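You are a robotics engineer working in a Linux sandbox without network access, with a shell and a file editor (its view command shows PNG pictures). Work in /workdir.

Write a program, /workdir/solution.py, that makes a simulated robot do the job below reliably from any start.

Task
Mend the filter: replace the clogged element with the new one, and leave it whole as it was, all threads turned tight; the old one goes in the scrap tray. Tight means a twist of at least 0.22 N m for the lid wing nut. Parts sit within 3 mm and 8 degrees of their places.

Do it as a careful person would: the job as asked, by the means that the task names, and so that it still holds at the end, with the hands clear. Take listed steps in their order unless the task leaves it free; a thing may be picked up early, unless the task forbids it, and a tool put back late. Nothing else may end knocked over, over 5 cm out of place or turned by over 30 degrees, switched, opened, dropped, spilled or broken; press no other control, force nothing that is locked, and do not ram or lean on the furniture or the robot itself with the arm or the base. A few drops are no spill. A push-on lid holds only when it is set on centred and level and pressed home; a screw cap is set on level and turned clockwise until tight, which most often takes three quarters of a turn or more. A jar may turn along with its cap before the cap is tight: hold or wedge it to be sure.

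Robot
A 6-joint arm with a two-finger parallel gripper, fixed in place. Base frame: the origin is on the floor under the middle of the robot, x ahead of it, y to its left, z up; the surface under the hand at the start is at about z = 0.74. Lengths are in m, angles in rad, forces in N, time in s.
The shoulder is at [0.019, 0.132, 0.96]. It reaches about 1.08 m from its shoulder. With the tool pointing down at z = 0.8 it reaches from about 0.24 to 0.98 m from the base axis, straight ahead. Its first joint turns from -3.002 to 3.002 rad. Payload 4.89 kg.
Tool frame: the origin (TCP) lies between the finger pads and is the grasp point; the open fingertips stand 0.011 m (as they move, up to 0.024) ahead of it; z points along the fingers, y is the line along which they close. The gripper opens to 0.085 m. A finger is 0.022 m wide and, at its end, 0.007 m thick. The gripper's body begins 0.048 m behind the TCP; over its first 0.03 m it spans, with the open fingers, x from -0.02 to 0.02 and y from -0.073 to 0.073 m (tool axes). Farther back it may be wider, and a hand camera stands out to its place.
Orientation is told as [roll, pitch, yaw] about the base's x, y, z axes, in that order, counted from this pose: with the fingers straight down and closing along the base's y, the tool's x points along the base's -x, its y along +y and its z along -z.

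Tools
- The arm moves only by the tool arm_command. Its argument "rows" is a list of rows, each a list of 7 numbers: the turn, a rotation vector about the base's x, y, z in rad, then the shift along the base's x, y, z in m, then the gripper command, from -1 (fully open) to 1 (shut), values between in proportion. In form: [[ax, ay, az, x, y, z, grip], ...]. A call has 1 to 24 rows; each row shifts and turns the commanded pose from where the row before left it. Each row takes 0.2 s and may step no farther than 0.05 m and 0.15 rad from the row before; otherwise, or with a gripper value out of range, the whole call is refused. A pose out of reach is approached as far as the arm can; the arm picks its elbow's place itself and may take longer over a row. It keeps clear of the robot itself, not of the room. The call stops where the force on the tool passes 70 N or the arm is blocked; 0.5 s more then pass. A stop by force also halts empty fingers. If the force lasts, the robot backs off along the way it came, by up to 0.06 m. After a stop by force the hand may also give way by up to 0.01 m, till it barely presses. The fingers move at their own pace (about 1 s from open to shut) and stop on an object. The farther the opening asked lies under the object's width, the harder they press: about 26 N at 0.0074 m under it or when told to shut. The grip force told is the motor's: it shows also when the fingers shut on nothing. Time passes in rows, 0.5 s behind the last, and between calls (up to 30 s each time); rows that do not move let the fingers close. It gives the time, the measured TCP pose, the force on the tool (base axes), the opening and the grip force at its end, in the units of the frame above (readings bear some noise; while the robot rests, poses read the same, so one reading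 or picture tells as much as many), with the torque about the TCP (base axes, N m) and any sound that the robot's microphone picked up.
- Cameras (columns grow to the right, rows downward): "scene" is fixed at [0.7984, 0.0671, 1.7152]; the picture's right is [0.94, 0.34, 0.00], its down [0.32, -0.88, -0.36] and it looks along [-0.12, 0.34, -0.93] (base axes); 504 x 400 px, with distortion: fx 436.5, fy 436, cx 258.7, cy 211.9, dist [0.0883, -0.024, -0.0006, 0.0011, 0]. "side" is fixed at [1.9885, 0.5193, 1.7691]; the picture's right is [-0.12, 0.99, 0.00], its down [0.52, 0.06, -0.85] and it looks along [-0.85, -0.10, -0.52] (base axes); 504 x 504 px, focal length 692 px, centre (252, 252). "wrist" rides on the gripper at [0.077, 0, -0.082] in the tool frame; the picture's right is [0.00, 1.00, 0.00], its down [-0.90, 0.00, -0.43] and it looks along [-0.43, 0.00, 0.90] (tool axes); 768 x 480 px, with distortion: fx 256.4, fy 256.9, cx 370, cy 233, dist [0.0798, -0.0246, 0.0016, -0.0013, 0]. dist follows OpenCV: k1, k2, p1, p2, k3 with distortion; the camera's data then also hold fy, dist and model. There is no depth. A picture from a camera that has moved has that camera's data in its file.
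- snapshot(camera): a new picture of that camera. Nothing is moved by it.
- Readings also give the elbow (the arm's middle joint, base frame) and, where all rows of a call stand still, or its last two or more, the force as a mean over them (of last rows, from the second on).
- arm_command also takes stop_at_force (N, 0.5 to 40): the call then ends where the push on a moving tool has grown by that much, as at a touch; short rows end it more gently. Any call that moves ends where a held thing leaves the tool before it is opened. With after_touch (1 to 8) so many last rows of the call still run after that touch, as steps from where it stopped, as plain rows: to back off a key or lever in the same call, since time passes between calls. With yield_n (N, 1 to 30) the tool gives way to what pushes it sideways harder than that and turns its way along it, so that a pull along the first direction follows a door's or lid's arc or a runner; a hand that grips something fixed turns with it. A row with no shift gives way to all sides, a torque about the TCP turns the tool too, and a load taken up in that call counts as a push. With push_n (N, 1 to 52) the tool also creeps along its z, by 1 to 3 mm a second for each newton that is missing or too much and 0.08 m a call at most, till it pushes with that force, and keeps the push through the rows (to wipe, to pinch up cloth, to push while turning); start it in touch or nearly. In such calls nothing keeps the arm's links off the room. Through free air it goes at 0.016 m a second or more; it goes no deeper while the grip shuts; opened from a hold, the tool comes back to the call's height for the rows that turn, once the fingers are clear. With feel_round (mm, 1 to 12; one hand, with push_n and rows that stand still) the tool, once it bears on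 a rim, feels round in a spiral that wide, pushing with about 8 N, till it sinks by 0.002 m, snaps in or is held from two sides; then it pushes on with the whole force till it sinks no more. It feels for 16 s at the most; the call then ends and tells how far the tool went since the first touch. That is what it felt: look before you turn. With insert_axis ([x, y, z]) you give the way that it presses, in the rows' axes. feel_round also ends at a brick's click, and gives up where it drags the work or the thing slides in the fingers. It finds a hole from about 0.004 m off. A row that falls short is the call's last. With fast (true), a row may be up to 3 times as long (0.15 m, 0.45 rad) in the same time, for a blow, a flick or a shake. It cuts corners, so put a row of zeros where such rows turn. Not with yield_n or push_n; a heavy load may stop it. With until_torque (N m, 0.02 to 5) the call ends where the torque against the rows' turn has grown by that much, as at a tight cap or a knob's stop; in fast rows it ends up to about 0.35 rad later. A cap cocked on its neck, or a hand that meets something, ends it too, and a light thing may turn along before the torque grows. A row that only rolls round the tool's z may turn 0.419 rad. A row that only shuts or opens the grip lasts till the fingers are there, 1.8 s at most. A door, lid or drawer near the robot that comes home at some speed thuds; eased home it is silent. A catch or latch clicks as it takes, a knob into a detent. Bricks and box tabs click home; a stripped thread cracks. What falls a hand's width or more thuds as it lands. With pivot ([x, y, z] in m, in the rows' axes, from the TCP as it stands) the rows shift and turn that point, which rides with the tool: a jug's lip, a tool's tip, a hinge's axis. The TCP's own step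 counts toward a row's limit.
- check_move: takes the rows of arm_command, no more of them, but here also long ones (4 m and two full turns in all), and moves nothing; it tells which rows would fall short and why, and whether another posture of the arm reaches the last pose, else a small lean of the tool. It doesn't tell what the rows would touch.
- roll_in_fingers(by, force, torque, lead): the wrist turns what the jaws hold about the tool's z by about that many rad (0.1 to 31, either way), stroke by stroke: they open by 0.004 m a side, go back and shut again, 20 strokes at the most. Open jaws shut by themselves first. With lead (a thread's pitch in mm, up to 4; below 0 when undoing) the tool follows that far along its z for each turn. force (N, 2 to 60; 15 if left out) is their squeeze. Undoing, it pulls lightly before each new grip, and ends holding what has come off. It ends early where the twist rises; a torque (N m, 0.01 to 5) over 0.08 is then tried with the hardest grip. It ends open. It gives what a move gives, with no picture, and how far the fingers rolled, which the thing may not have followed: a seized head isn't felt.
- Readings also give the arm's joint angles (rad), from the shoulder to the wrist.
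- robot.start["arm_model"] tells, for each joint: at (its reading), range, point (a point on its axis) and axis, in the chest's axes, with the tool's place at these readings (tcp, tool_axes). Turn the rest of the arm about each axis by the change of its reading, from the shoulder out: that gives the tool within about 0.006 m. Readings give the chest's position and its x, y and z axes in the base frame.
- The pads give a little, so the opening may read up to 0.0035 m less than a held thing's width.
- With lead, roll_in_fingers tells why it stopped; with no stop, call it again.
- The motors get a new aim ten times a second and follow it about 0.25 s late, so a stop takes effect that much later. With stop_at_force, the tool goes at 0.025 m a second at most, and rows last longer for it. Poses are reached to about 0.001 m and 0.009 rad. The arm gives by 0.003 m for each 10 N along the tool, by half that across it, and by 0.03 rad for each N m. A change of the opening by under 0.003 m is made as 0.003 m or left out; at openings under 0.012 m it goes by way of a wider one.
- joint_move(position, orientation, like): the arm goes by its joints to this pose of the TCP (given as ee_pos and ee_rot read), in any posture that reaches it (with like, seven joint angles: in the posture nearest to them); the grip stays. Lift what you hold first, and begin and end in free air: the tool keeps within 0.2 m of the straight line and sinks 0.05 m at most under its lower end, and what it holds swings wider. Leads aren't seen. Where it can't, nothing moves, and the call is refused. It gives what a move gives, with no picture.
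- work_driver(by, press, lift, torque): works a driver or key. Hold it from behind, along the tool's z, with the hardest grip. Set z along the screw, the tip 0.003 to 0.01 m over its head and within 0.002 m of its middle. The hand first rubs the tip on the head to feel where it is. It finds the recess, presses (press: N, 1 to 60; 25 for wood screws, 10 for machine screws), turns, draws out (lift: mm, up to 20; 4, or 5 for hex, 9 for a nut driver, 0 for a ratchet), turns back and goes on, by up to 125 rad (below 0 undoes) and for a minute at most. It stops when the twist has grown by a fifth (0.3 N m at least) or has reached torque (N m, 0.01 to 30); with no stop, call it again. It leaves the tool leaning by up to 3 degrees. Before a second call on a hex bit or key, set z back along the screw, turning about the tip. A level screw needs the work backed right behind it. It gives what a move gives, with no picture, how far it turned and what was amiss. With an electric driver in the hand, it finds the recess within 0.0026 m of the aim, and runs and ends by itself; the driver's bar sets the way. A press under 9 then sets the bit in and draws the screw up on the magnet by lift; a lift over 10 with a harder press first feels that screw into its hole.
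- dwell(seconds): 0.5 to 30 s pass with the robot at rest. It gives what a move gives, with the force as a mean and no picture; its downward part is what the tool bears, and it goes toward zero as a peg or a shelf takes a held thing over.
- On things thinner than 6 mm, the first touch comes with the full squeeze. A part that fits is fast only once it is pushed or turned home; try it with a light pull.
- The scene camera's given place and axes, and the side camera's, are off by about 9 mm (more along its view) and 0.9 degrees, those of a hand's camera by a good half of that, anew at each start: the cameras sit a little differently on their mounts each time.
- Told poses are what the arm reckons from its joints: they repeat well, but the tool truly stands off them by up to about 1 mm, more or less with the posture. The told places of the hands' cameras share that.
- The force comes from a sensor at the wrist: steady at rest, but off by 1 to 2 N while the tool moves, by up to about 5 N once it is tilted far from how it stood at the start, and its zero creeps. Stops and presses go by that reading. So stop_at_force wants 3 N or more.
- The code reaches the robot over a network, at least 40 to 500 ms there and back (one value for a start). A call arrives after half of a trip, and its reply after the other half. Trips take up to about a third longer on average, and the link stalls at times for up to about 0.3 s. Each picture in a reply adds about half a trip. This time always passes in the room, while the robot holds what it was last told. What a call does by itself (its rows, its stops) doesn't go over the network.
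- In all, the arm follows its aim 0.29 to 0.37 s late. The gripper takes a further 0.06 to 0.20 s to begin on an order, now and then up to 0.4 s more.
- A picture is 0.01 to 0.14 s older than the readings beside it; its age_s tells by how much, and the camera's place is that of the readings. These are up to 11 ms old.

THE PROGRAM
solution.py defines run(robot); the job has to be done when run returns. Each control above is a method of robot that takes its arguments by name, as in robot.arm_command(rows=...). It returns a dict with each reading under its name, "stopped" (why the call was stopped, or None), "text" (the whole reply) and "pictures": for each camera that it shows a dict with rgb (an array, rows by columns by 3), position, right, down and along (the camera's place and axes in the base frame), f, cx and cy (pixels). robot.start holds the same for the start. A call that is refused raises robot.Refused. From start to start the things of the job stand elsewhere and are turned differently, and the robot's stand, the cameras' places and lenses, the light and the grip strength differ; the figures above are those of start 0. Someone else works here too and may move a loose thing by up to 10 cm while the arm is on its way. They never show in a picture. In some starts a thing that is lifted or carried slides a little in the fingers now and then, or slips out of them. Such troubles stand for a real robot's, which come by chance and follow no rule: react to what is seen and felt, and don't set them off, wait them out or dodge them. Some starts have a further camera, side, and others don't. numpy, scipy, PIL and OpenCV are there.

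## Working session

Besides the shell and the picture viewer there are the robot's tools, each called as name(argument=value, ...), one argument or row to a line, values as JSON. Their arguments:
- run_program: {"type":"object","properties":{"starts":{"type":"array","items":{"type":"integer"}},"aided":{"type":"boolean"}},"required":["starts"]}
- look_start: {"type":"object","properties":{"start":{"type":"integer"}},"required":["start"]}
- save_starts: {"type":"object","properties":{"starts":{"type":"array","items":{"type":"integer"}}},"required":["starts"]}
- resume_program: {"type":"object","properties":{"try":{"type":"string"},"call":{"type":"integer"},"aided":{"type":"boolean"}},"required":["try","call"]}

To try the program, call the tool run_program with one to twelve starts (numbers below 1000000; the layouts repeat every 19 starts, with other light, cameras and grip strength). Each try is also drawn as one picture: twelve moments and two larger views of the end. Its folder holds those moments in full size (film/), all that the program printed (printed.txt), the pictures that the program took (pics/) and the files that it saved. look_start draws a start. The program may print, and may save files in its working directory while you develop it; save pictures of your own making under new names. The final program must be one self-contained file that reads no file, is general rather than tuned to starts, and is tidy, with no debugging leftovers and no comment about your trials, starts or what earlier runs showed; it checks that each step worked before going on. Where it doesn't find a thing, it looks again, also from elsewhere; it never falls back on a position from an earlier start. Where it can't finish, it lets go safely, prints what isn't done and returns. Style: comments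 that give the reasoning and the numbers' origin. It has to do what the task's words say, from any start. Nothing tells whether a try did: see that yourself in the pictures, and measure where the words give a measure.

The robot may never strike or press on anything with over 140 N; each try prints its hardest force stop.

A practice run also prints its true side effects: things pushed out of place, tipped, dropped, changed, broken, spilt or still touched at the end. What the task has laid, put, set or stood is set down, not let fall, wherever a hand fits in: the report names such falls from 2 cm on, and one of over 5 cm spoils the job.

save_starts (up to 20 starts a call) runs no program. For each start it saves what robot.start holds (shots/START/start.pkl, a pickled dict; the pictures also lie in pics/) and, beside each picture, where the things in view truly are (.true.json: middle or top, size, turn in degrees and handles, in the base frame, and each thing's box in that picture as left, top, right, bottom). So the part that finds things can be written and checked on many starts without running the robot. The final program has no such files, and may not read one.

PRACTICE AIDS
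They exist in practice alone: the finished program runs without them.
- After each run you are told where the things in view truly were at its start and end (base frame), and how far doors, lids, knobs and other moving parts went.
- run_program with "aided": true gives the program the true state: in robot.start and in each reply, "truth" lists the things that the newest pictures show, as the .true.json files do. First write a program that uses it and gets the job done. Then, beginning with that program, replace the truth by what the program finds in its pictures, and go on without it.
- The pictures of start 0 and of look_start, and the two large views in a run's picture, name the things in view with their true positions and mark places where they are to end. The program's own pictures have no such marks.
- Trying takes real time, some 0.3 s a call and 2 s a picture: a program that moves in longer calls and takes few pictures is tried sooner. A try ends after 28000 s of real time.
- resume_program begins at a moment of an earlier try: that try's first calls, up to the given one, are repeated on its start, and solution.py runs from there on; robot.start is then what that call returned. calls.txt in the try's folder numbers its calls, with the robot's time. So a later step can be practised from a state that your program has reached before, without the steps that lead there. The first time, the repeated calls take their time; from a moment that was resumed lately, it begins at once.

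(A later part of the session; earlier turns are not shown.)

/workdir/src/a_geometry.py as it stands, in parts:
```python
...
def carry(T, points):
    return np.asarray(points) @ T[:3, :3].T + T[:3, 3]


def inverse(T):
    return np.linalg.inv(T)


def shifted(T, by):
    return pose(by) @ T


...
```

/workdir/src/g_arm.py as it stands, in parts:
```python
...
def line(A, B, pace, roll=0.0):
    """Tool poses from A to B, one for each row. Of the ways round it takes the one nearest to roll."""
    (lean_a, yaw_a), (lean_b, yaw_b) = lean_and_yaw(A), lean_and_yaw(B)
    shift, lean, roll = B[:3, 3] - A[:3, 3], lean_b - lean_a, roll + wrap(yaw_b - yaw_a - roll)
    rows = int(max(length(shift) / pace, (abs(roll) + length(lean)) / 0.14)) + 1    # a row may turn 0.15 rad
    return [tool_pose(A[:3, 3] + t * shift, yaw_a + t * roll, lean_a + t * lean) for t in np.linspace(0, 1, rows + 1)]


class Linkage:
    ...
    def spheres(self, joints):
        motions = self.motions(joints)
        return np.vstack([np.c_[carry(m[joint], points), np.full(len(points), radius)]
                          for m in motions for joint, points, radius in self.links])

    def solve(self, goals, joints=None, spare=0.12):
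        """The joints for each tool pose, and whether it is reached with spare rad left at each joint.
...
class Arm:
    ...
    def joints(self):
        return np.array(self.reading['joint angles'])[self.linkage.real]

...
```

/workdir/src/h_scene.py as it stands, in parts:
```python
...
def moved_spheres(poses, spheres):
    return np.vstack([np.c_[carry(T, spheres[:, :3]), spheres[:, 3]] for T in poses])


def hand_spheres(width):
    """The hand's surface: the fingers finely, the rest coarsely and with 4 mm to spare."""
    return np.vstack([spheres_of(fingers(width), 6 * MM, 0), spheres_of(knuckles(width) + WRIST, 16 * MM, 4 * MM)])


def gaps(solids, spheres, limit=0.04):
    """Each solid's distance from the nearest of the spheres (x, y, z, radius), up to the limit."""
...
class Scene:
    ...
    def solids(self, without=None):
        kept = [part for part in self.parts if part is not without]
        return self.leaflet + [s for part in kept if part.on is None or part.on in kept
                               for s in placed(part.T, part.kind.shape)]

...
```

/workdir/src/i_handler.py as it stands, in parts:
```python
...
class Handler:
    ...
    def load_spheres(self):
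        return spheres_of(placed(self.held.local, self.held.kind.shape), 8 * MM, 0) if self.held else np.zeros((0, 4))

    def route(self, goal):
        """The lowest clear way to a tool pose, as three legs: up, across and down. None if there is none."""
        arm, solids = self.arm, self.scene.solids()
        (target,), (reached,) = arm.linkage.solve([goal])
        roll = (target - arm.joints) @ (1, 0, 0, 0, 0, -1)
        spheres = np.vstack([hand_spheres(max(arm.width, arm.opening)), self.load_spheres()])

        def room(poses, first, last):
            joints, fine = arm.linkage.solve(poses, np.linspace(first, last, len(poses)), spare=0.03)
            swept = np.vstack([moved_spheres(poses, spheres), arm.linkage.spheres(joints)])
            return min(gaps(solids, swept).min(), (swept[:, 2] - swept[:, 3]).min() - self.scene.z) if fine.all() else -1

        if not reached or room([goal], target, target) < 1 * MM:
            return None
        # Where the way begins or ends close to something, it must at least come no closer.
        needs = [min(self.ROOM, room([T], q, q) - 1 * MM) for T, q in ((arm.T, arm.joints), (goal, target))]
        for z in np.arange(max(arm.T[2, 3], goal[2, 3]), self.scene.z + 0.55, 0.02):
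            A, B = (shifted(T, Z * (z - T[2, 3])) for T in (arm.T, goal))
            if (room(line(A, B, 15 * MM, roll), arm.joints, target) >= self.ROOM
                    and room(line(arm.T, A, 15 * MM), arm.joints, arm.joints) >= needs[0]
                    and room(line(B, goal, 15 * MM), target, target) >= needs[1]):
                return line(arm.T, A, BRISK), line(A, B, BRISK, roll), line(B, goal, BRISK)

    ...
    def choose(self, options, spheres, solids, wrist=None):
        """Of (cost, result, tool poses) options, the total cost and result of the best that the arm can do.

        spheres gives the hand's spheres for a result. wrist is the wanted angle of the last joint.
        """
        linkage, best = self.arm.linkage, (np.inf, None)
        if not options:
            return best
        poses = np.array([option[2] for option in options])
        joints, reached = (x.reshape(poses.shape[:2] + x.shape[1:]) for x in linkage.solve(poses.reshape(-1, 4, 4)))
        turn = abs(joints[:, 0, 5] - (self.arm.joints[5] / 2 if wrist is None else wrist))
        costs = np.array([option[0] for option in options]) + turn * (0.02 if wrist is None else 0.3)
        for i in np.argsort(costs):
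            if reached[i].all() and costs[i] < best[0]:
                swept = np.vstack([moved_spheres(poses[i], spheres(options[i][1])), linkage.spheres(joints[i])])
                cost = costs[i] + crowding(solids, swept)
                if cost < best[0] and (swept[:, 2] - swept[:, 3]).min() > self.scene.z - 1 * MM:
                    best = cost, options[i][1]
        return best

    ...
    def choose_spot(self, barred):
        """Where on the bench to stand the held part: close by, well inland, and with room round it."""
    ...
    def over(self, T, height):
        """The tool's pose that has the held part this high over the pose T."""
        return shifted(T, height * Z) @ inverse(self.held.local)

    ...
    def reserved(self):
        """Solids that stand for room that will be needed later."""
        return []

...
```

```bash
cd /workdir/dev; cat > t31.py <<'E'
import sys
sys.argv=['x','012_start5']
try: exec(open('t30.py').read())
except Exception as e:
    print(e)
    T=j.choose_spot(j.reserved()); print(carry(inverse(H),T[:3,3])); goal=j.over(T,j.HOVER); arm=j.arm
    (q,),(ok,)=arm.linkage.solve([goal]); print(q,ok,arm.joints)
    sp=np.vstack([hand_spheres(0.068),j.load_spheres()]); S=sc.solids()
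    for z in(0.94,1.0,1.1):
        A,B=(shifted(t,Z*(z-t[2,3])) for t in(arm.T,goal))
        for P,a,b in((line(A,B,0.015,(q-arm.joints)@(1,0,0,0,0,-1)),arm.joints,q),(line(arm.T,A,.015),arm.joints,arm.joints),(line(B,goal,.015),q,q),([goal],q,q),([arm.T],arm.joints,arm.joints)):
            J,f=arm.linkage.solve(P,np.linspace(a,b,len(P)),0.03)
            print(z,f.all(),gaps(S,moved_spheres(P,sp)).min(),gaps(S,arm.linkage.spheres(J)).min())
E
python t31.py | tail -19
```

```text
  wing nut         cost 0.30 open 37 lean 0 q [ 0.31  0.46  1.63  2.1   1.57 -0.47] 0.0+0.1s spot [-0.14  0.  ] carry z 0.937 q [ 0.54  1.98 -0.54] 0.2+0.1s
  lid              cost 0.39 open 85 lean 0 q [ 0.35  0.62  1.47  2.1   1.57 -0.43] 0.0+0.1s there is no clear way for the arm
[ 0.18 -0.1   0.  ]
[ 0.34  1.25  0.4   1.65  1.57 -0.06] True [ 0.35  0.55  1.39  1.94  1.57 -0.43]
0.94 False 0.024899999999989042 0.04
0.94 True 0.02269999999993888 0.04
0.94 False 0.030760525052143748 0.04
0.94 True 0.030760525052142728 0.04
0.94 True 0.022700000000000053 0.04
1.0 False 0.04 0.04
1.0 True 0.02269999999993888 0.04
1.0 False 0.030760525052143748 0.03819768442392088
1.0 True 0.030760525052142728 0.04
1.0 True 0.022700000000000053 0.04
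1.1 False 0.04 0.04
1.1 True 0.02269999999993888 0.04
1.1 False 0.030760525052143748 0.03527103624711751
1.1 True 0.030760525052142728 0.04
1.1 True 0.022700000000000053 0.04
```

```bash
cd /workdir/dev; python - <<'E'
p='/workdir/src/i_handler.py'; s=open(p).read()
old=s[s.index("        for z in np.arange(max(arm.T[2, 3], goal[2, 3])"):s.index("            if (room(line(A, B")]
new='''        A, B = arm.T, goal
        for z in np.arange(max(A[2, 3], B[2, 3]), self.scene.z + 0.55, 0.02):
            # Far out the arm can't rise much; the way across then slopes.
            higher = [shifted(T, Z * (z - T[2, 3])) for T in (A, B)]
            _, fine = arm.linkage.solve(higher, np.array([arm.joints, target]), spare=0.1)
            A, B = np.where(fine[:, None, None], higher, (A, B))
'''
s=s.replace(old,new)
s=s.replace('''        costs = np.array([option[0] for option in options]) + turn * (0.02 if wrist is None else 0.3)
''','''        stretch = np.maximum(0.9 - joints[:, 0, 2], 0)
        costs = np.array([option[0] for option in options]) + turn * (0.02 if wrist is None else 0.3) + 2 * stretch
''')
open(p,'w').write(s)
E
time python t30.py 012_start5 013_start6 013_start14
```

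```text
012_start5 housing r 0.75 new r 0.98
  views 0.8s
  wing nut         cost 0.31 open 37 lean 0 q [ 0.38  0.71  1.22  1.93  1.57 -0.4 ] 0.0+0.1s spot [ 0.07 -0.1 ] carry z 0.937 q [ 0.95  1.15 -0.51] 1.0+0.1s
  wing nut         cost 0.30 open 37 lean 0 q [ 0.31  0.46  1.63  2.1   1.57 -0.47] 0.0+0.1s spot [-0.14  0.  ] carry z 0.937 q [ 0.54  1.98 -0.54] 0.2+0.1s
  lid              cost 0.39 open 85 lean 0 q [ 0.35  0.62  1.47  2.1   1.57 -0.43] 0.0+0.1s spot [-0.01 -0.13] carry z 0.937 q [0.81 1.43 0.18] 0.9+0.2s
  spring           cost 0.68 open 41 lean 0 q [0.35 0.6  1.46 2.06 1.57 0.09] 0.3+0.1s spot [0.14 0.03] carry z 0.929 q [1.04 0.97 0.19] 0.6+0.2s
  clogged element  cost 0.49 open 69 lean 0 q [0.35 0.63 1.48 2.1  1.57 0.09] 0.2+0.1s spot [-0.16 -0.14] carry z 1.012 q [0.45 1.8  0.07] 0.0+0.2s
  new element      cost 2.22 open 69 lean 30 q [0.5  1.01 1.03 2.55 1.64 0.13] 0.2+0.1s spot [ 0.14 -0.06] carry z 0.906 q [0.93 1.12 0.94] 7.1+0.1s
  no grip wing nut
  no grip spring
  no grip new element
013_start6 housing r 0.66 new r 0.73
  views 0.7s
  wing nut         cost 0.31 open 37 lean 0 q [ 0.32  0.5   1.58  2.08  1.57 -0.46] 0.0+0.1s spot [ 0.14 -0.03] carry z 0.937 q [0.85 1.36 0.73] 0.6+0.1s
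  wing nut         cost 0.32 open 37 lean 0 q [ 0.23  0.26  1.92  2.19  1.57 -0.56] 0.0+0.1s spot [-0.14  0.  ] carry z 0.937 q [0.39 2.25 0.13] 0.2+0.1s
  lid              cost 0.40 open 85 lean 0 q [ 0.28  0.43  1.8   2.23  1.57 -0.51] 0.0+0.1s spot [ 0.17 -0.14] carry z 0.937 q [ 0.99  1.08 -0.95] 0.0+0.1s
  spring           cost 0.68 open 41 lean 0 q [ 0.28  0.4   1.78  2.18  1.57 -0.51] 0.2+0.1s spot [0.13 0.04] carry z 0.929 q [0.8  1.47 1.99] 0.2+0.2s
  clogged element  cost 0.51 open 69 lean 0 q [0.28 0.43 1.8  2.23 1.57 0.02] 0.2+0.1s spot [-0.16 -0.14] carry z 1.012 q [ 0.28  2.05 -0.07] 0.0+0.2s
  new element      cost 0.20 open 69 lean 0 q [ 0.17  0.6   1.56  2.16  1.57 -0.07] 0.2+0.1s spot [-0.01 -0.16] carry z 0.907 q [ 0.54  1.65 -0.2 ] 0.0+0.1s
  no grip wing nut
  no grip spring
  no grip new element
013_start14 housing r 0.69 new r 0.84
  views 0.8s
  wing nut         cost 0.31 open 37 lean 0 q [ 0.42  0.58  1.45  2.03  1.57 -0.36] 0.0+0.1s spot [ 0.07 -0.1 ] carry z 0.937 q [ 0.82  1.41 -0.48] 0.3+0.1s
  wing nut         cost 0.30 open 37 lean 0 q [ 0.35  0.34  1.82  2.16  1.57 -0.43] 0.0+0.1s spot [-0.14  0.  ] carry z 0.937 q [ 0.44  2.16 -0.51] 0.3+0.1s
  lid              cost 0.39 open 85 lean 0 q [ 0.39  0.5   1.68  2.18  1.57 -0.4 ] 0.0+0.1s spot [ 0.18 -0.1 ] carry z 0.937 q [ 1.07  0.92 -0.03] 0.0+0.2s
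  spring           cost 0.68 open 41 lean 0 q [ 0.39  0.48  1.66  2.14  1.57 -0.13] 0.3+0.1s spot [-0.11  0.06] carry z 0.929 q [ 0.47  2.11 -0.12] 0.1+0.2s
  clogged element  cost 0.49 open 69 lean 0 q [ 0.39  0.5   1.68  2.18  1.57 -0.13] 0.2+0.1s spot [-0.16 -0.14] carry z 1.012 q [ 0.31  2.01 -0.19] 0.0+0.2s
  new element      cost 0.20 open 69 lean 0 q [ 0.51  0.84  1.12  1.96  1.57 -0.1 ] 0.2+0.1s spot [0.11 0.08] carry z 0.907 q [ 0.73  1.32 -0.23] 0.3+0.1s
  no grip wing nut
  no grip spring
  no grip new element
real	0m26.785s
user	0m28.867s
sys	0m0.176s
```

```bash
cd /workdir && ls -la . src dev && wc -l src/*.py && cat build.sh
```

```text
.:
total 8348
drwxr-xr-x  8 agent agent    4096 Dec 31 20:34 .
drwxr-xr-x 22 root  root     4096 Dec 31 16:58 ..
-rw-r--r--  1 agent agent   12787 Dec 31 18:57 aided.py
-rw-r--r--  1 agent agent   13542 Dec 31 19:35 aided2.py
-rwxr-xr-x  1 agent agent     221 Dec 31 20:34 build.sh
-rw-r--r--  1 agent agent 1349035 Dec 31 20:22 c.png
-rw-r--r--  1 agent agent 1446715 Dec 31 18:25 c2.png
-rw-r--r--  1 agent agent     681 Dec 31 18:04 crop.py
drwxr-xr-x  2 agent agent    4096 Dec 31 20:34 dev
-rw-r--r--  1 agent agent     470 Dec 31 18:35 exp.py
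-rw-r--r--  1 agent agent    2625 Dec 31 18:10 lib.py
-rw-r--r--  1 agent agent 3496576 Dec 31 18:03 m1.png
-rw-r--r--  1 agent agent 2069953 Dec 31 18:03 m2.png
drwxr-xr-x  2 agent agent    4096 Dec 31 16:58 pics
drwxr-xr-x 28 agent agent    4096 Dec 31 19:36 runs
drwxr-xr-x 21 agent agent    4096 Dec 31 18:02 shots
-rw-r--r--  1 agent agent   83235 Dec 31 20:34 solution.py
drwxr-xr-x  2 agent agent    4096 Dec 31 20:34 src
drwxr-xr-x  3 agent agent    4096 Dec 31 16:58 start0
-rw-r--r--  1 agent agent     899 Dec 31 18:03 tab.py
-rw-r--r--  1 agent agent     405 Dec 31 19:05 tr.py

dev:
total 820
drwxr-xr-x 2 agent agent  4096 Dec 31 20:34 .
drwxr-xr-x 8 agent agent  4096 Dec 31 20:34 ..
-rw-r--r-- 1 agent agent  2482 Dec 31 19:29 ba.py
-rw-r--r-- 1 agent agent 44308 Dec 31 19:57 cal_011_start1.pkl
-rw-r--r-- 1 agent agent 28708 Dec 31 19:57 cal_012_start2.pkl
-rw-r--r-- 1 agent agent 45964 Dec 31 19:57 cal_012_start3.pkl
-rw-r--r-- 1 agent agent 33580 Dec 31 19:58 cal_012_start4.pkl
-rw-r--r-- 1 agent agent 66733 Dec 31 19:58 cal_012_start5.pkl
-rw-r--r-- 1 agent agent 29620 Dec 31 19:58 cal_013_start1.pkl
-rw-r--r-- 1 agent agent 34420 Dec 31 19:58 cal_013_start13.pkl
-rw-r--r-- 1 agent agent 44980 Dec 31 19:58 cal_013_start14.pkl
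-rw-r--r-- 1 agent agent 39508 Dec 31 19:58 cal_013_start15.pkl
-rw-r--r-- 1 agent agent 40732 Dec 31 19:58 cal_013_start16.pkl
-rw-r--r-- 1 agent agent 27124 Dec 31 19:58 cal_013_start17.pkl
-rw-r--r-- 1 agent agent 41092 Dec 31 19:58 cal_013_start18.pkl
-rw-r--r-- 1 agent agent 32092 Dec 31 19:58 cal_013_start4.pkl
-rw-r--r-- 1 agent agent 56404 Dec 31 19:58 cal_013_start6.pkl
-rw-r--r-- 1 agent agent 34852 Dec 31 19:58 cal_013_start7.pkl
-rw-r--r-- 1 agent agent 42364 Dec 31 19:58 cal_013_start8.pkl
-rw-r--r-- 1 agent agent 29140 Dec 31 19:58 cal_013_start9.pkl
-rw-r--r-- 1 agent agent  1005 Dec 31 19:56 data.py
-rw-r--r-- 1 agent agent  3008 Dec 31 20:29 mod.py
-rw-r--r-- 1 agent agent   879 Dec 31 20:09 o0.txt
-rw-r--r-- 1 agent agent   747 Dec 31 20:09 o1.txt
-rw-r--r-- 1 agent agent  1968 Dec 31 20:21 resid.py
-rw-r--r-- 1 agent agent   228 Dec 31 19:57 t1.py
-rw-r--r-- 1 agent agent   778 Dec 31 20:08 t10.py
-rw-r--r-- 1 agent agent   570 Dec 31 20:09 t11.py
-rw-r--r-- 1 agent agent  1426 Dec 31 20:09 t12.py
-rw-r--r-- 1 agent agent   447 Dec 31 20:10 t13.py
-rw-r--r-- 1 agent agent  2006 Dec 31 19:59 t2.py
-rw-r--r-- 1 agent agent   941 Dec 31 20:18 t20.py
-rw-r--r-- 1 agent agent  1544 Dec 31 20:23 t21.py
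-rw-r--r-- 1 agent agent   762 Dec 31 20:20 t22.py
-rw-r--r-- 1 agent agent  2175 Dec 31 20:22 t23.py
-rw-r--r-- 1 agent agent   603 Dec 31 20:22 t24.py
-rw-r--r-- 1 agent agent  1434 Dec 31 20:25 t25.py
-rw-r--r-- 1 agent agent  1641 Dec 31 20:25 t26.py
-rw-r--r-- 1 agent agent   943 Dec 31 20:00 t3.py
-rw-r--r-- 1 agent agent  2845 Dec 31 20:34 t30.py
-rw-r--r-- 1 agent agent   797 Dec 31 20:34 t31.py
-rw-r--r-- 1 agent agent  3418 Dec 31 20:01 t4.py
-rw-r--r-- 1 agent agent  1542 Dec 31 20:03 t5.py
-rw-r--r-- 1 agent agent  2340 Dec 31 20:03 t6.py
-rw-r--r-- 1 agent agent   648 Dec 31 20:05 t7.py
-rw-r--r-- 1 agent agent   797 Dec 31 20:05 t8.py
-rw-r--r-- 1 agent agent   766 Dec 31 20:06 t9.py
-rw-r--r-- 1 agent agent  6867 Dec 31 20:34 tail.py

src:
total 108
drwxr-xr-x 2 agent agent  4096 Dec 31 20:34 .
drwxr-xr-x 8 agent agent  4096 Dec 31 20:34 ..
-rw-r--r-- 1 agent agent  5425 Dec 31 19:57 a_geometry.py
-rw-r--r-- 1 agent agent  2940 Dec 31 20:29 b_shapes.py
-rw-r--r-- 1 agent agent  5097 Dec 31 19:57 c_views.py
-rw-r--r-- 1 agent agent  3728 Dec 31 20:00 d_fit.py
-rw-r--r-- 1 agent agent  5454 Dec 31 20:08 e_paint.py
-rw-r--r-- 1 agent agent  8725 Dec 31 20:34 f_search.py
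-rw-r--r-- 1 agent agent  8851 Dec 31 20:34 g_arm.py
-rw-r--r-- 1 agent agent  4617 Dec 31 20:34 h_scene.py
-rw-r--r-- 1 agent agent 18696 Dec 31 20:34 i_handler.py
-rw-r--r-- 1 agent agent 13150 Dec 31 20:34 j_job.py
  151 src/a_geometry.py
   60 src/b_shapes.py
  101 src/c_views.py
   69 src/d_fit.py
  104 src/e_paint.py
  171 src/f_search.py
  186 src/g_arm.py
  104 src/h_scene.py
  359 src/i_handler.py
  275 src/j_job.py
 1580 total
#!/bin/bash
# build.sh [extra dev files...]
cd /workdir; cat src/*.py "$@" > solution.py; python -m pyflakes solution.py 2>/dev/null | head; python -c "import ast;ast.parse(open('solution.py').read())"; wc -l solution.py
```

```bash
cd /workdir && cat src/a_geometry.py src/b_shapes.py src/c_views.py
```

```text
import itertools
from typing import NamedTuple

import cv2
import numpy as np
from scipy import ndimage
from scipy.optimize import least_squares
from scipy.spatial.transform import Rotation

PI = np.pi
MM = 0.001
X, Y, Z = np.eye(3)


# ----------------------------------------------------------------------------- geometry

def pose(at=(0, 0, 0), turn=(0, 0, 0)):
    """A 4x4 pose from a position and a rotation vector."""
    T = np.eye(4)
    T[:3, :3], T[:3, 3] = Rotation.from_rotvec(turn).as_matrix(), at
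    return T


def carry(T, points):
    return np.asarray(points) @ T[:3, :3].T + T[:3, 3]


def inverse(T):
    return np.linalg.inv(T)


def shifted(T, by):
    return pose(by) @ T


def turned(T, turn, about=None):
    """T turned by a rotation vector of the base frame about a point (its own origin if none)."""
    about = T[:3, 3] if about is None else np.asarray(about)
    return pose(about, turn) @ pose(-about) @ T


def turn_between(A, B):
    return Rotation.from_matrix(B[:3, :3] @ A[:3, :3].T).as_rotvec()


def heading(v):
    return np.arctan2(v[1], v[0])


def wrap(angle, period=2 * PI):
    return (angle + period / 2) % period - period / 2


def length(v):
    return np.linalg.norm(v, axis=-1)


def unit(v):
    return v / (length(v)[..., None] + 1e-12)


class Solid(NamedTuple):
    """A box, or a cylinder about its own z. Everything in the room is built of these."""
    frame: np.ndarray
    half: np.ndarray
    round: bool
    paint: str
    sharp: bool     # whether its edges are true enough to be measured in pictures


def box(x, y, z, paint='', sharp=True, turn=(0, 0, 0)):
    """A box from its (low, high) ranges in mm."""
    low, high = np.array([x, y, z], float).T * MM
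    return Solid(pose((low + high) / 2, turn), abs(high - low) / 2, False, paint, sharp)


def cylinder(radius, z, paint='', sharp=True, x=0, y=0):
    """An upright cylinder from its radius and its (low, high) range in mm."""
    return box((x - radius, x + radius), (y - radius, y + radius), z, paint, sharp)._replace(round=True)


def placed(T, solids):
    return [s._replace(frame=T @ s.frame) for s in solids]


def cast(solids, origin, rays):
    """For each unit ray from origin: how far it runs to the first solid, and which one (-1: none)."""
    depth, index = np.full(len(rays), np.inf), np.full(len(rays), -1)
    for i, s in enumerate(solids):
        middle = s.frame[:3, 3] - origin
        gap = middle @ middle - s.half @ s.half
        some = np.flatnonzero(rays @ middle >= np.sqrt(gap)) if gap > 0 else np.arange(len(rays))
        o, d = -middle @ s.frame[:3, :3], rays[some] @ s.frame[:3, :3] + 1e-12
        a, b = (-s.half - o) / d, (s.half - o) / d
        near, far = np.minimum(a, b).max(1), np.maximum(a, b).min(1)
        if s.round:
            a, b = d[:, 0] ** 2 + d[:, 1] ** 2, d[:, :2] @ o[:2]
            root = np.sqrt(np.maximum(b * b - a * (o[:2] @ o[:2] - s.half[0] ** 2), 0))
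            near, far = np.maximum(near, (-b - root) / a), np.minimum(far, (root - b) / a)
        hit = (near < far) & (near > 0) & (near < depth[some])
        depth[some[hit]], index[some[hit]] = near[hit], i
    return depth, index


def distance(solids, points):
    """Each point's distance from the nearest solid, below 0 inside it."""
    best = np.full(np.shape(points)[:-1], 1.0)
    for s in solids:
        q = (points - s.frame[:3, 3]) @ s.frame[:3, :3]
        if s.round:
            q = np.stack([np.hypot(q[..., 0], q[..., 1]), q[..., 2]], -1)
        q = abs(q) - s.half[-q.shape[-1]:]
        best = np.minimum(best, length(np.maximum(q, 0)) + np.minimum(q.max(-1), 0))
    return best


def edges(solid, step, eye=None):
    """Points along a solid's edges and their tangents; with eye, a cylinder's two outlines too."""
    def along(half):
        n = max(1, round(2 * half / step))
        return ((np.arange(n) + 0.5) / n * 2 - 1)[:, None] * half

    h, points, tangents = solid.half, [], []
    if solid.round:
        a = along(PI * h[0]) / h[0]
        for side in (1, -1) if h[2] > 0.3 * MM else (1,):
            points.append(h[0] * (np.cos(a) * X + np.sin(a) * Y) + side * h[2] * Z)
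            tangents.append(np.cos(a) * Y - np.sin(a) * X)
        o = np.zeros(3) if eye is None else carry(inverse(solid.frame), eye)
        if length(o[:2]) > h[0] and h[2] > step:
            for a in heading(o) + np.array([1, -1]) * np.arccos(h[0] / length(o[:2])):
                points.append(h[0] * (np.cos(a) * X + np.sin(a) * Y) + along(h[2]) * Z)
                tangents.append(np.broadcast_to(Z, points[-1].shape))
    else:
        for (u, v, w), i, j in itertools.product([(X, Y, Z), (Y, Z, X), (Z, X, Y)], (1, -1), (1, -1)):
            points.append(along(h @ u) * u + h * (i * v + j * w))
            tangents.append(np.broadcast_to(u, points[-1].shape))
    return carry(solid.frame, np.vstack(points)), np.vstack(tangents) @ solid.frame[:3, :3].T


def skin(solids, step):
    """Points all over the solids' surfaces, at most step apart, for reckoning clearance."""
    points = []
    for s in solids:
        grid = [np.linspace(-1, 1, int(np.ceil(2 * h / step)) + 1) for h in s.half]
        q = np.array(list(itertools.product(*grid)))
        q = q[abs(q).max(1) == 1]
        if s.round:
            q[:, :2] = unit(q[:, :2]) * abs(q[:, :2]).max(1, keepdims=True)
        points.append(carry(s.frame, q * s.half))
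    return np.vstack(points)


# ----------------------------------------------------------------------------- shapes

BOTH = (1, -1)
HOUSING = [
    box((-65.3, 65.3), (-45.5, 45.5), (0.5, 8), 'green'),                       # plate
    cylinder(33, (8, 100), 'green'),                                            # bowl
    cylinder(27.3, (100, 100.1), 'any'),                                        # its mouth
    box((-12, 12), (-53, 53), (28, 52), 'any', False),                          # ports
    *[box((32 * i, 69 * i), (-10.9, 10.9), (91, 99), 'green') for i in BOTH],   # ears
    *[cylinder(4, (100, 150.3), 'any', x=58 * i) for i in BOTH]]                # studs
LID = [
    cylinder(34, (1.2, 33), 'green'),
    cylinder(30.5, (33, 38.1), 'green', False),
    cylinder(31, (38.1, 38.3), 'green'),
    cylinder(20, (38, 43), 'green', False),
    cylinder(13, (46, 56), 'any'),                                              # breather cap
    *[cylinder(10.9, (2, 35.5), 'green', x=58 * i) for i in BOTH],              # bosses
    *[cylinder(5.3, (36, 36.1), 'any', x=58 * i) for i in BOTH],                # their holes
    *[box((33 * i, 49 * i), (-4, 4), (2, 32), 'green') for i in BOTH]]          # webs
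NUT = [
    cylinder(8, (0, 10.2), 'steel'),
    cylinder(4.5, (10.2, 10.3), 'any'),
    *[box((7 * i, 15 * i), (-1.8, 1.8), (3, 14), 'steel', False) for i in BOTH],
    *[box((13 * i, 19.5 * i), (-1.8, 1.8), (12, 21), 'steel') for i in BOTH]]
SPRING = [cylinder(10.4, (0, 12.7), 'steel'), cylinder(8.4, (12.7, 12.8), 'any')]


def element(pleats, caps):
    return [cylinder(24.6, (94.5, 108), caps), cylinder(6.3, (108, 111.6), caps),
            cylinder(24.2, (3.5, 94.5), pleats), cylinder(24.4, (0, 3.5), caps)]


TRAY = [box((-75, 75), (-65, 65), (0, 4), 'red', False),
        *[box((72 * i, 75 * i), (-65, 65), (0, 35), 'red') for i in BOTH],
        *[box((-75, 75), (62 * i, 65 * i), (0, 35), 'red') for i in BOTH]]


def tip_reach(width):
    return np.interp(width, (0, 0.02, 0.05, 0.07, 0.085), (0.024, 0.0235, 0.020, 0.016, 0.011))


def fingers(width):
    """The fingers at an opening, in the tool's frame."""
    w, tip = width / 2 / MM, tip_reach(width) / MM
    return [s for i in BOTH for s in (box((-11, 11), (w * i, (w + 7) * i), (tip - 38, tip)),
                                      box((-8, 8), ((w + 7) * i, (w + 14) * i), (tip - 38, tip - 6)))]


def knuckles(width):
    """The links behind the fingers, and the gripper's body."""
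    w, tip = width / 2 / MM, tip_reach(width) / MM
    links = [s for i in BOTH for s in (box((-14, 14), ((w + 2) * i, (w + 26) * i), (tip - 55, tip - 36)),
                                       box((-20, 20), (min(w, 12) * i, (w * 0.4 + 56) * i), (-90, tip - 55)))]
    return links + [box((-22, 22), (-40, 40), (-80, -48)), cylinder(40, (-150, -72))]


WRIST = [box((38, 100), (-30, 30), (-118, -76)), box((-55, -38), (-20, 20), (-150, -95))]   # camera, cable box
BENCH_HEIGHT = 0.74


# ----------------------------------------------------------------------------- pictures

class View:
    """One picture with its camera. mount is the camera's offset from where it is told to be."""

    def __init__(self, picture, mount=None, hand=()):
        self.rgb = np.asarray(picture['rgb'])[..., :3]
        self.size = np.array(self.rgb.shape[1::-1])
        axes = np.array([picture[k] for k in ('right', 'down', 'along')]).T
        self.told = pose(picture['position'], Rotation.from_matrix(axes).as_rotvec())
        self.mount = np.eye(4) if mount is None else mount
        self.hand = list(hand)
        self.focal = np.array([picture['f'], picture.get('fy', picture['f'])])
        # The told centre counts from the picture's corner, array indices from the first pixel's middle.
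        self.centre = np.array([picture['cx'], picture['cy']]) - 0.5
        self.dist = np.array(picture.get('dist', np.zeros(5)), float)

    @property
    def frame(self):
        return self.told @ self.mount

    @property
    def eye(self):
        return self.frame[:3, 3]

    def project(self, points):
        """Pixel positions; points behind or far beside the camera land well outside the picture."""
        q = carry(inverse(self.frame), points)
        x, y = np.moveaxis(q[..., :2] / np.maximum(q[..., 2:], 1e-6), -1, 0)
        k1, k2, p1, p2, k3 = self.dist
        r2 = np.minimum(x * x + y * y, 3.2)     # the lens polynomial folds back beyond the corners
        radial = 1 + r2 * (k1 + r2 * (k2 + r2 * k3))
        bent = np.stack([x * radial + 2 * p1 * x * y + p2 * (r2 + 2 * x * x),
                         y * radial + 2 * p2 * x * y + p1 * (r2 + 2 * y * y)], -1)
        uv = np.clip(bent * self.focal + self.centre, -5000, 5000)
        return np.where((q[..., 2:] > 0.01) & (x * x + y * y < 9)[..., None], uv, -5000)

    def bearings(self, uv):
        """Unit rays through pixels, in the camera's own axes."""
        bent = ((uv - self.centre) / self.focal).reshape(-1, 1, 2)
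        flat = cv2.undistortPoints(bent, np.eye(3), self.dist).reshape(-1, 2)
        return unit(np.c_[flat, np.ones(len(flat))])

    def rays(self, uv):
        return self.bearings(uv) @ self.frame[:3, :3].T

    def inside(self, uv, margin=0):
        return ((uv >= margin) & (uv <= self.size - 1 - margin)).all(-1)

    def sees(self, points, solids=(), margin=0):
        """Which points are in the picture and hidden neither by the hand nor by the solids."""
        reach = points - self.eye
        depth, _ = cast(self.hand + list(solids), self.eye, unit(reach))
        return self.inside(self.project(points), margin) & (depth > length(reach) - 1.0 * MM)


def sample(image, uv):
    """The image's values at an array of pixel positions, rows by columns by 2."""
    return cv2.remap(image, uv.astype(np.float32), None, cv2.INTER_LINEAR, borderMode=cv2.BORDER_REPLICATE)


def calibrate(views):
    """Finds the wrist camera's true place on the hand, and a cloud of points on the things in view.

    The told place is off by some 5 mm and half a degree, and the nuts need better than 1 mm. The
    arm's poses are exact, so the true place is the one with which the two rays to each feature
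    seen in two pictures meet.
    """
    sift = cv2.SIFT_create(contrastThreshold=0.015, enable_precise_upscale=True)
    features = []
    for view in views:
        keys, codes = sift.detectAndCompute(cv2.cvtColor(view.rgb, cv2.COLOR_RGB2GRAY), None)
        small = [i for i, k in enumerate(keys) if k.size < 12]      # large blobs have no exact middle
        features.append((view.bearings(np.array([keys[i].pt for i in small])), codes[small]))
    pairs = [(i, j, features[i][0][a.queryIdx], features[j][0][a.trainIdx])
             for i, j in itertools.combinations(range(len(views)), 2)
             for a, b in cv2.BFMatcher().knnMatch(features[i][1], features[j][1], k=2)
             if a.distance < 0.75 * b.distance]
    i, j, first, second = map(np.array, zip(*pairs))
    told = np.array([view.told for view in views])

    def meet(x):
        frames = told @ pose(x[:3], x[3:])
        a, b = (np.einsum('nij,nj->ni', frames[k, :3, :3], d) for k, d in ((i, first), (j, second)))
        base, normal = frames[j, :3, 3] - frames[i, :3, 3], np.cross(a, b)
        sine = length(normal) + 1e-9
        s, t = ((np.cross(base, d) * normal).sum(1) / sine ** 2 for d in (b, a))
        miss = (base * normal).sum(1) / sine / (np.hypot(s, t) + 1e-9) * views[0].focal[0]
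        sound = (np.minimum(s, t) > 0.05) & (s < 2) & (sine > 0.05)
        return miss, frames[i, :3, 3] + a * s[:, None], sound, sine

    # Features on the fingers stay at the same pixel; they and plain mismatches are left out.
    x = np.zeros(6)
    miss, _, sound, _ = meet(x)
    keep = sound & (abs(miss) < 12) & (length(first - second) > 0.02)
    for scale in (3, 1, 0.4):
        x = least_squares(lambda x: meet(x)[0][keep], x, loss='cauchy', f_scale=scale, x_scale=0.01).x
    miss, points, _, sine = meet(x)
    return pose(x[:3], x[3:]), points[keep & (abs(miss) < 0.5) & (sine > 0.15)]
```

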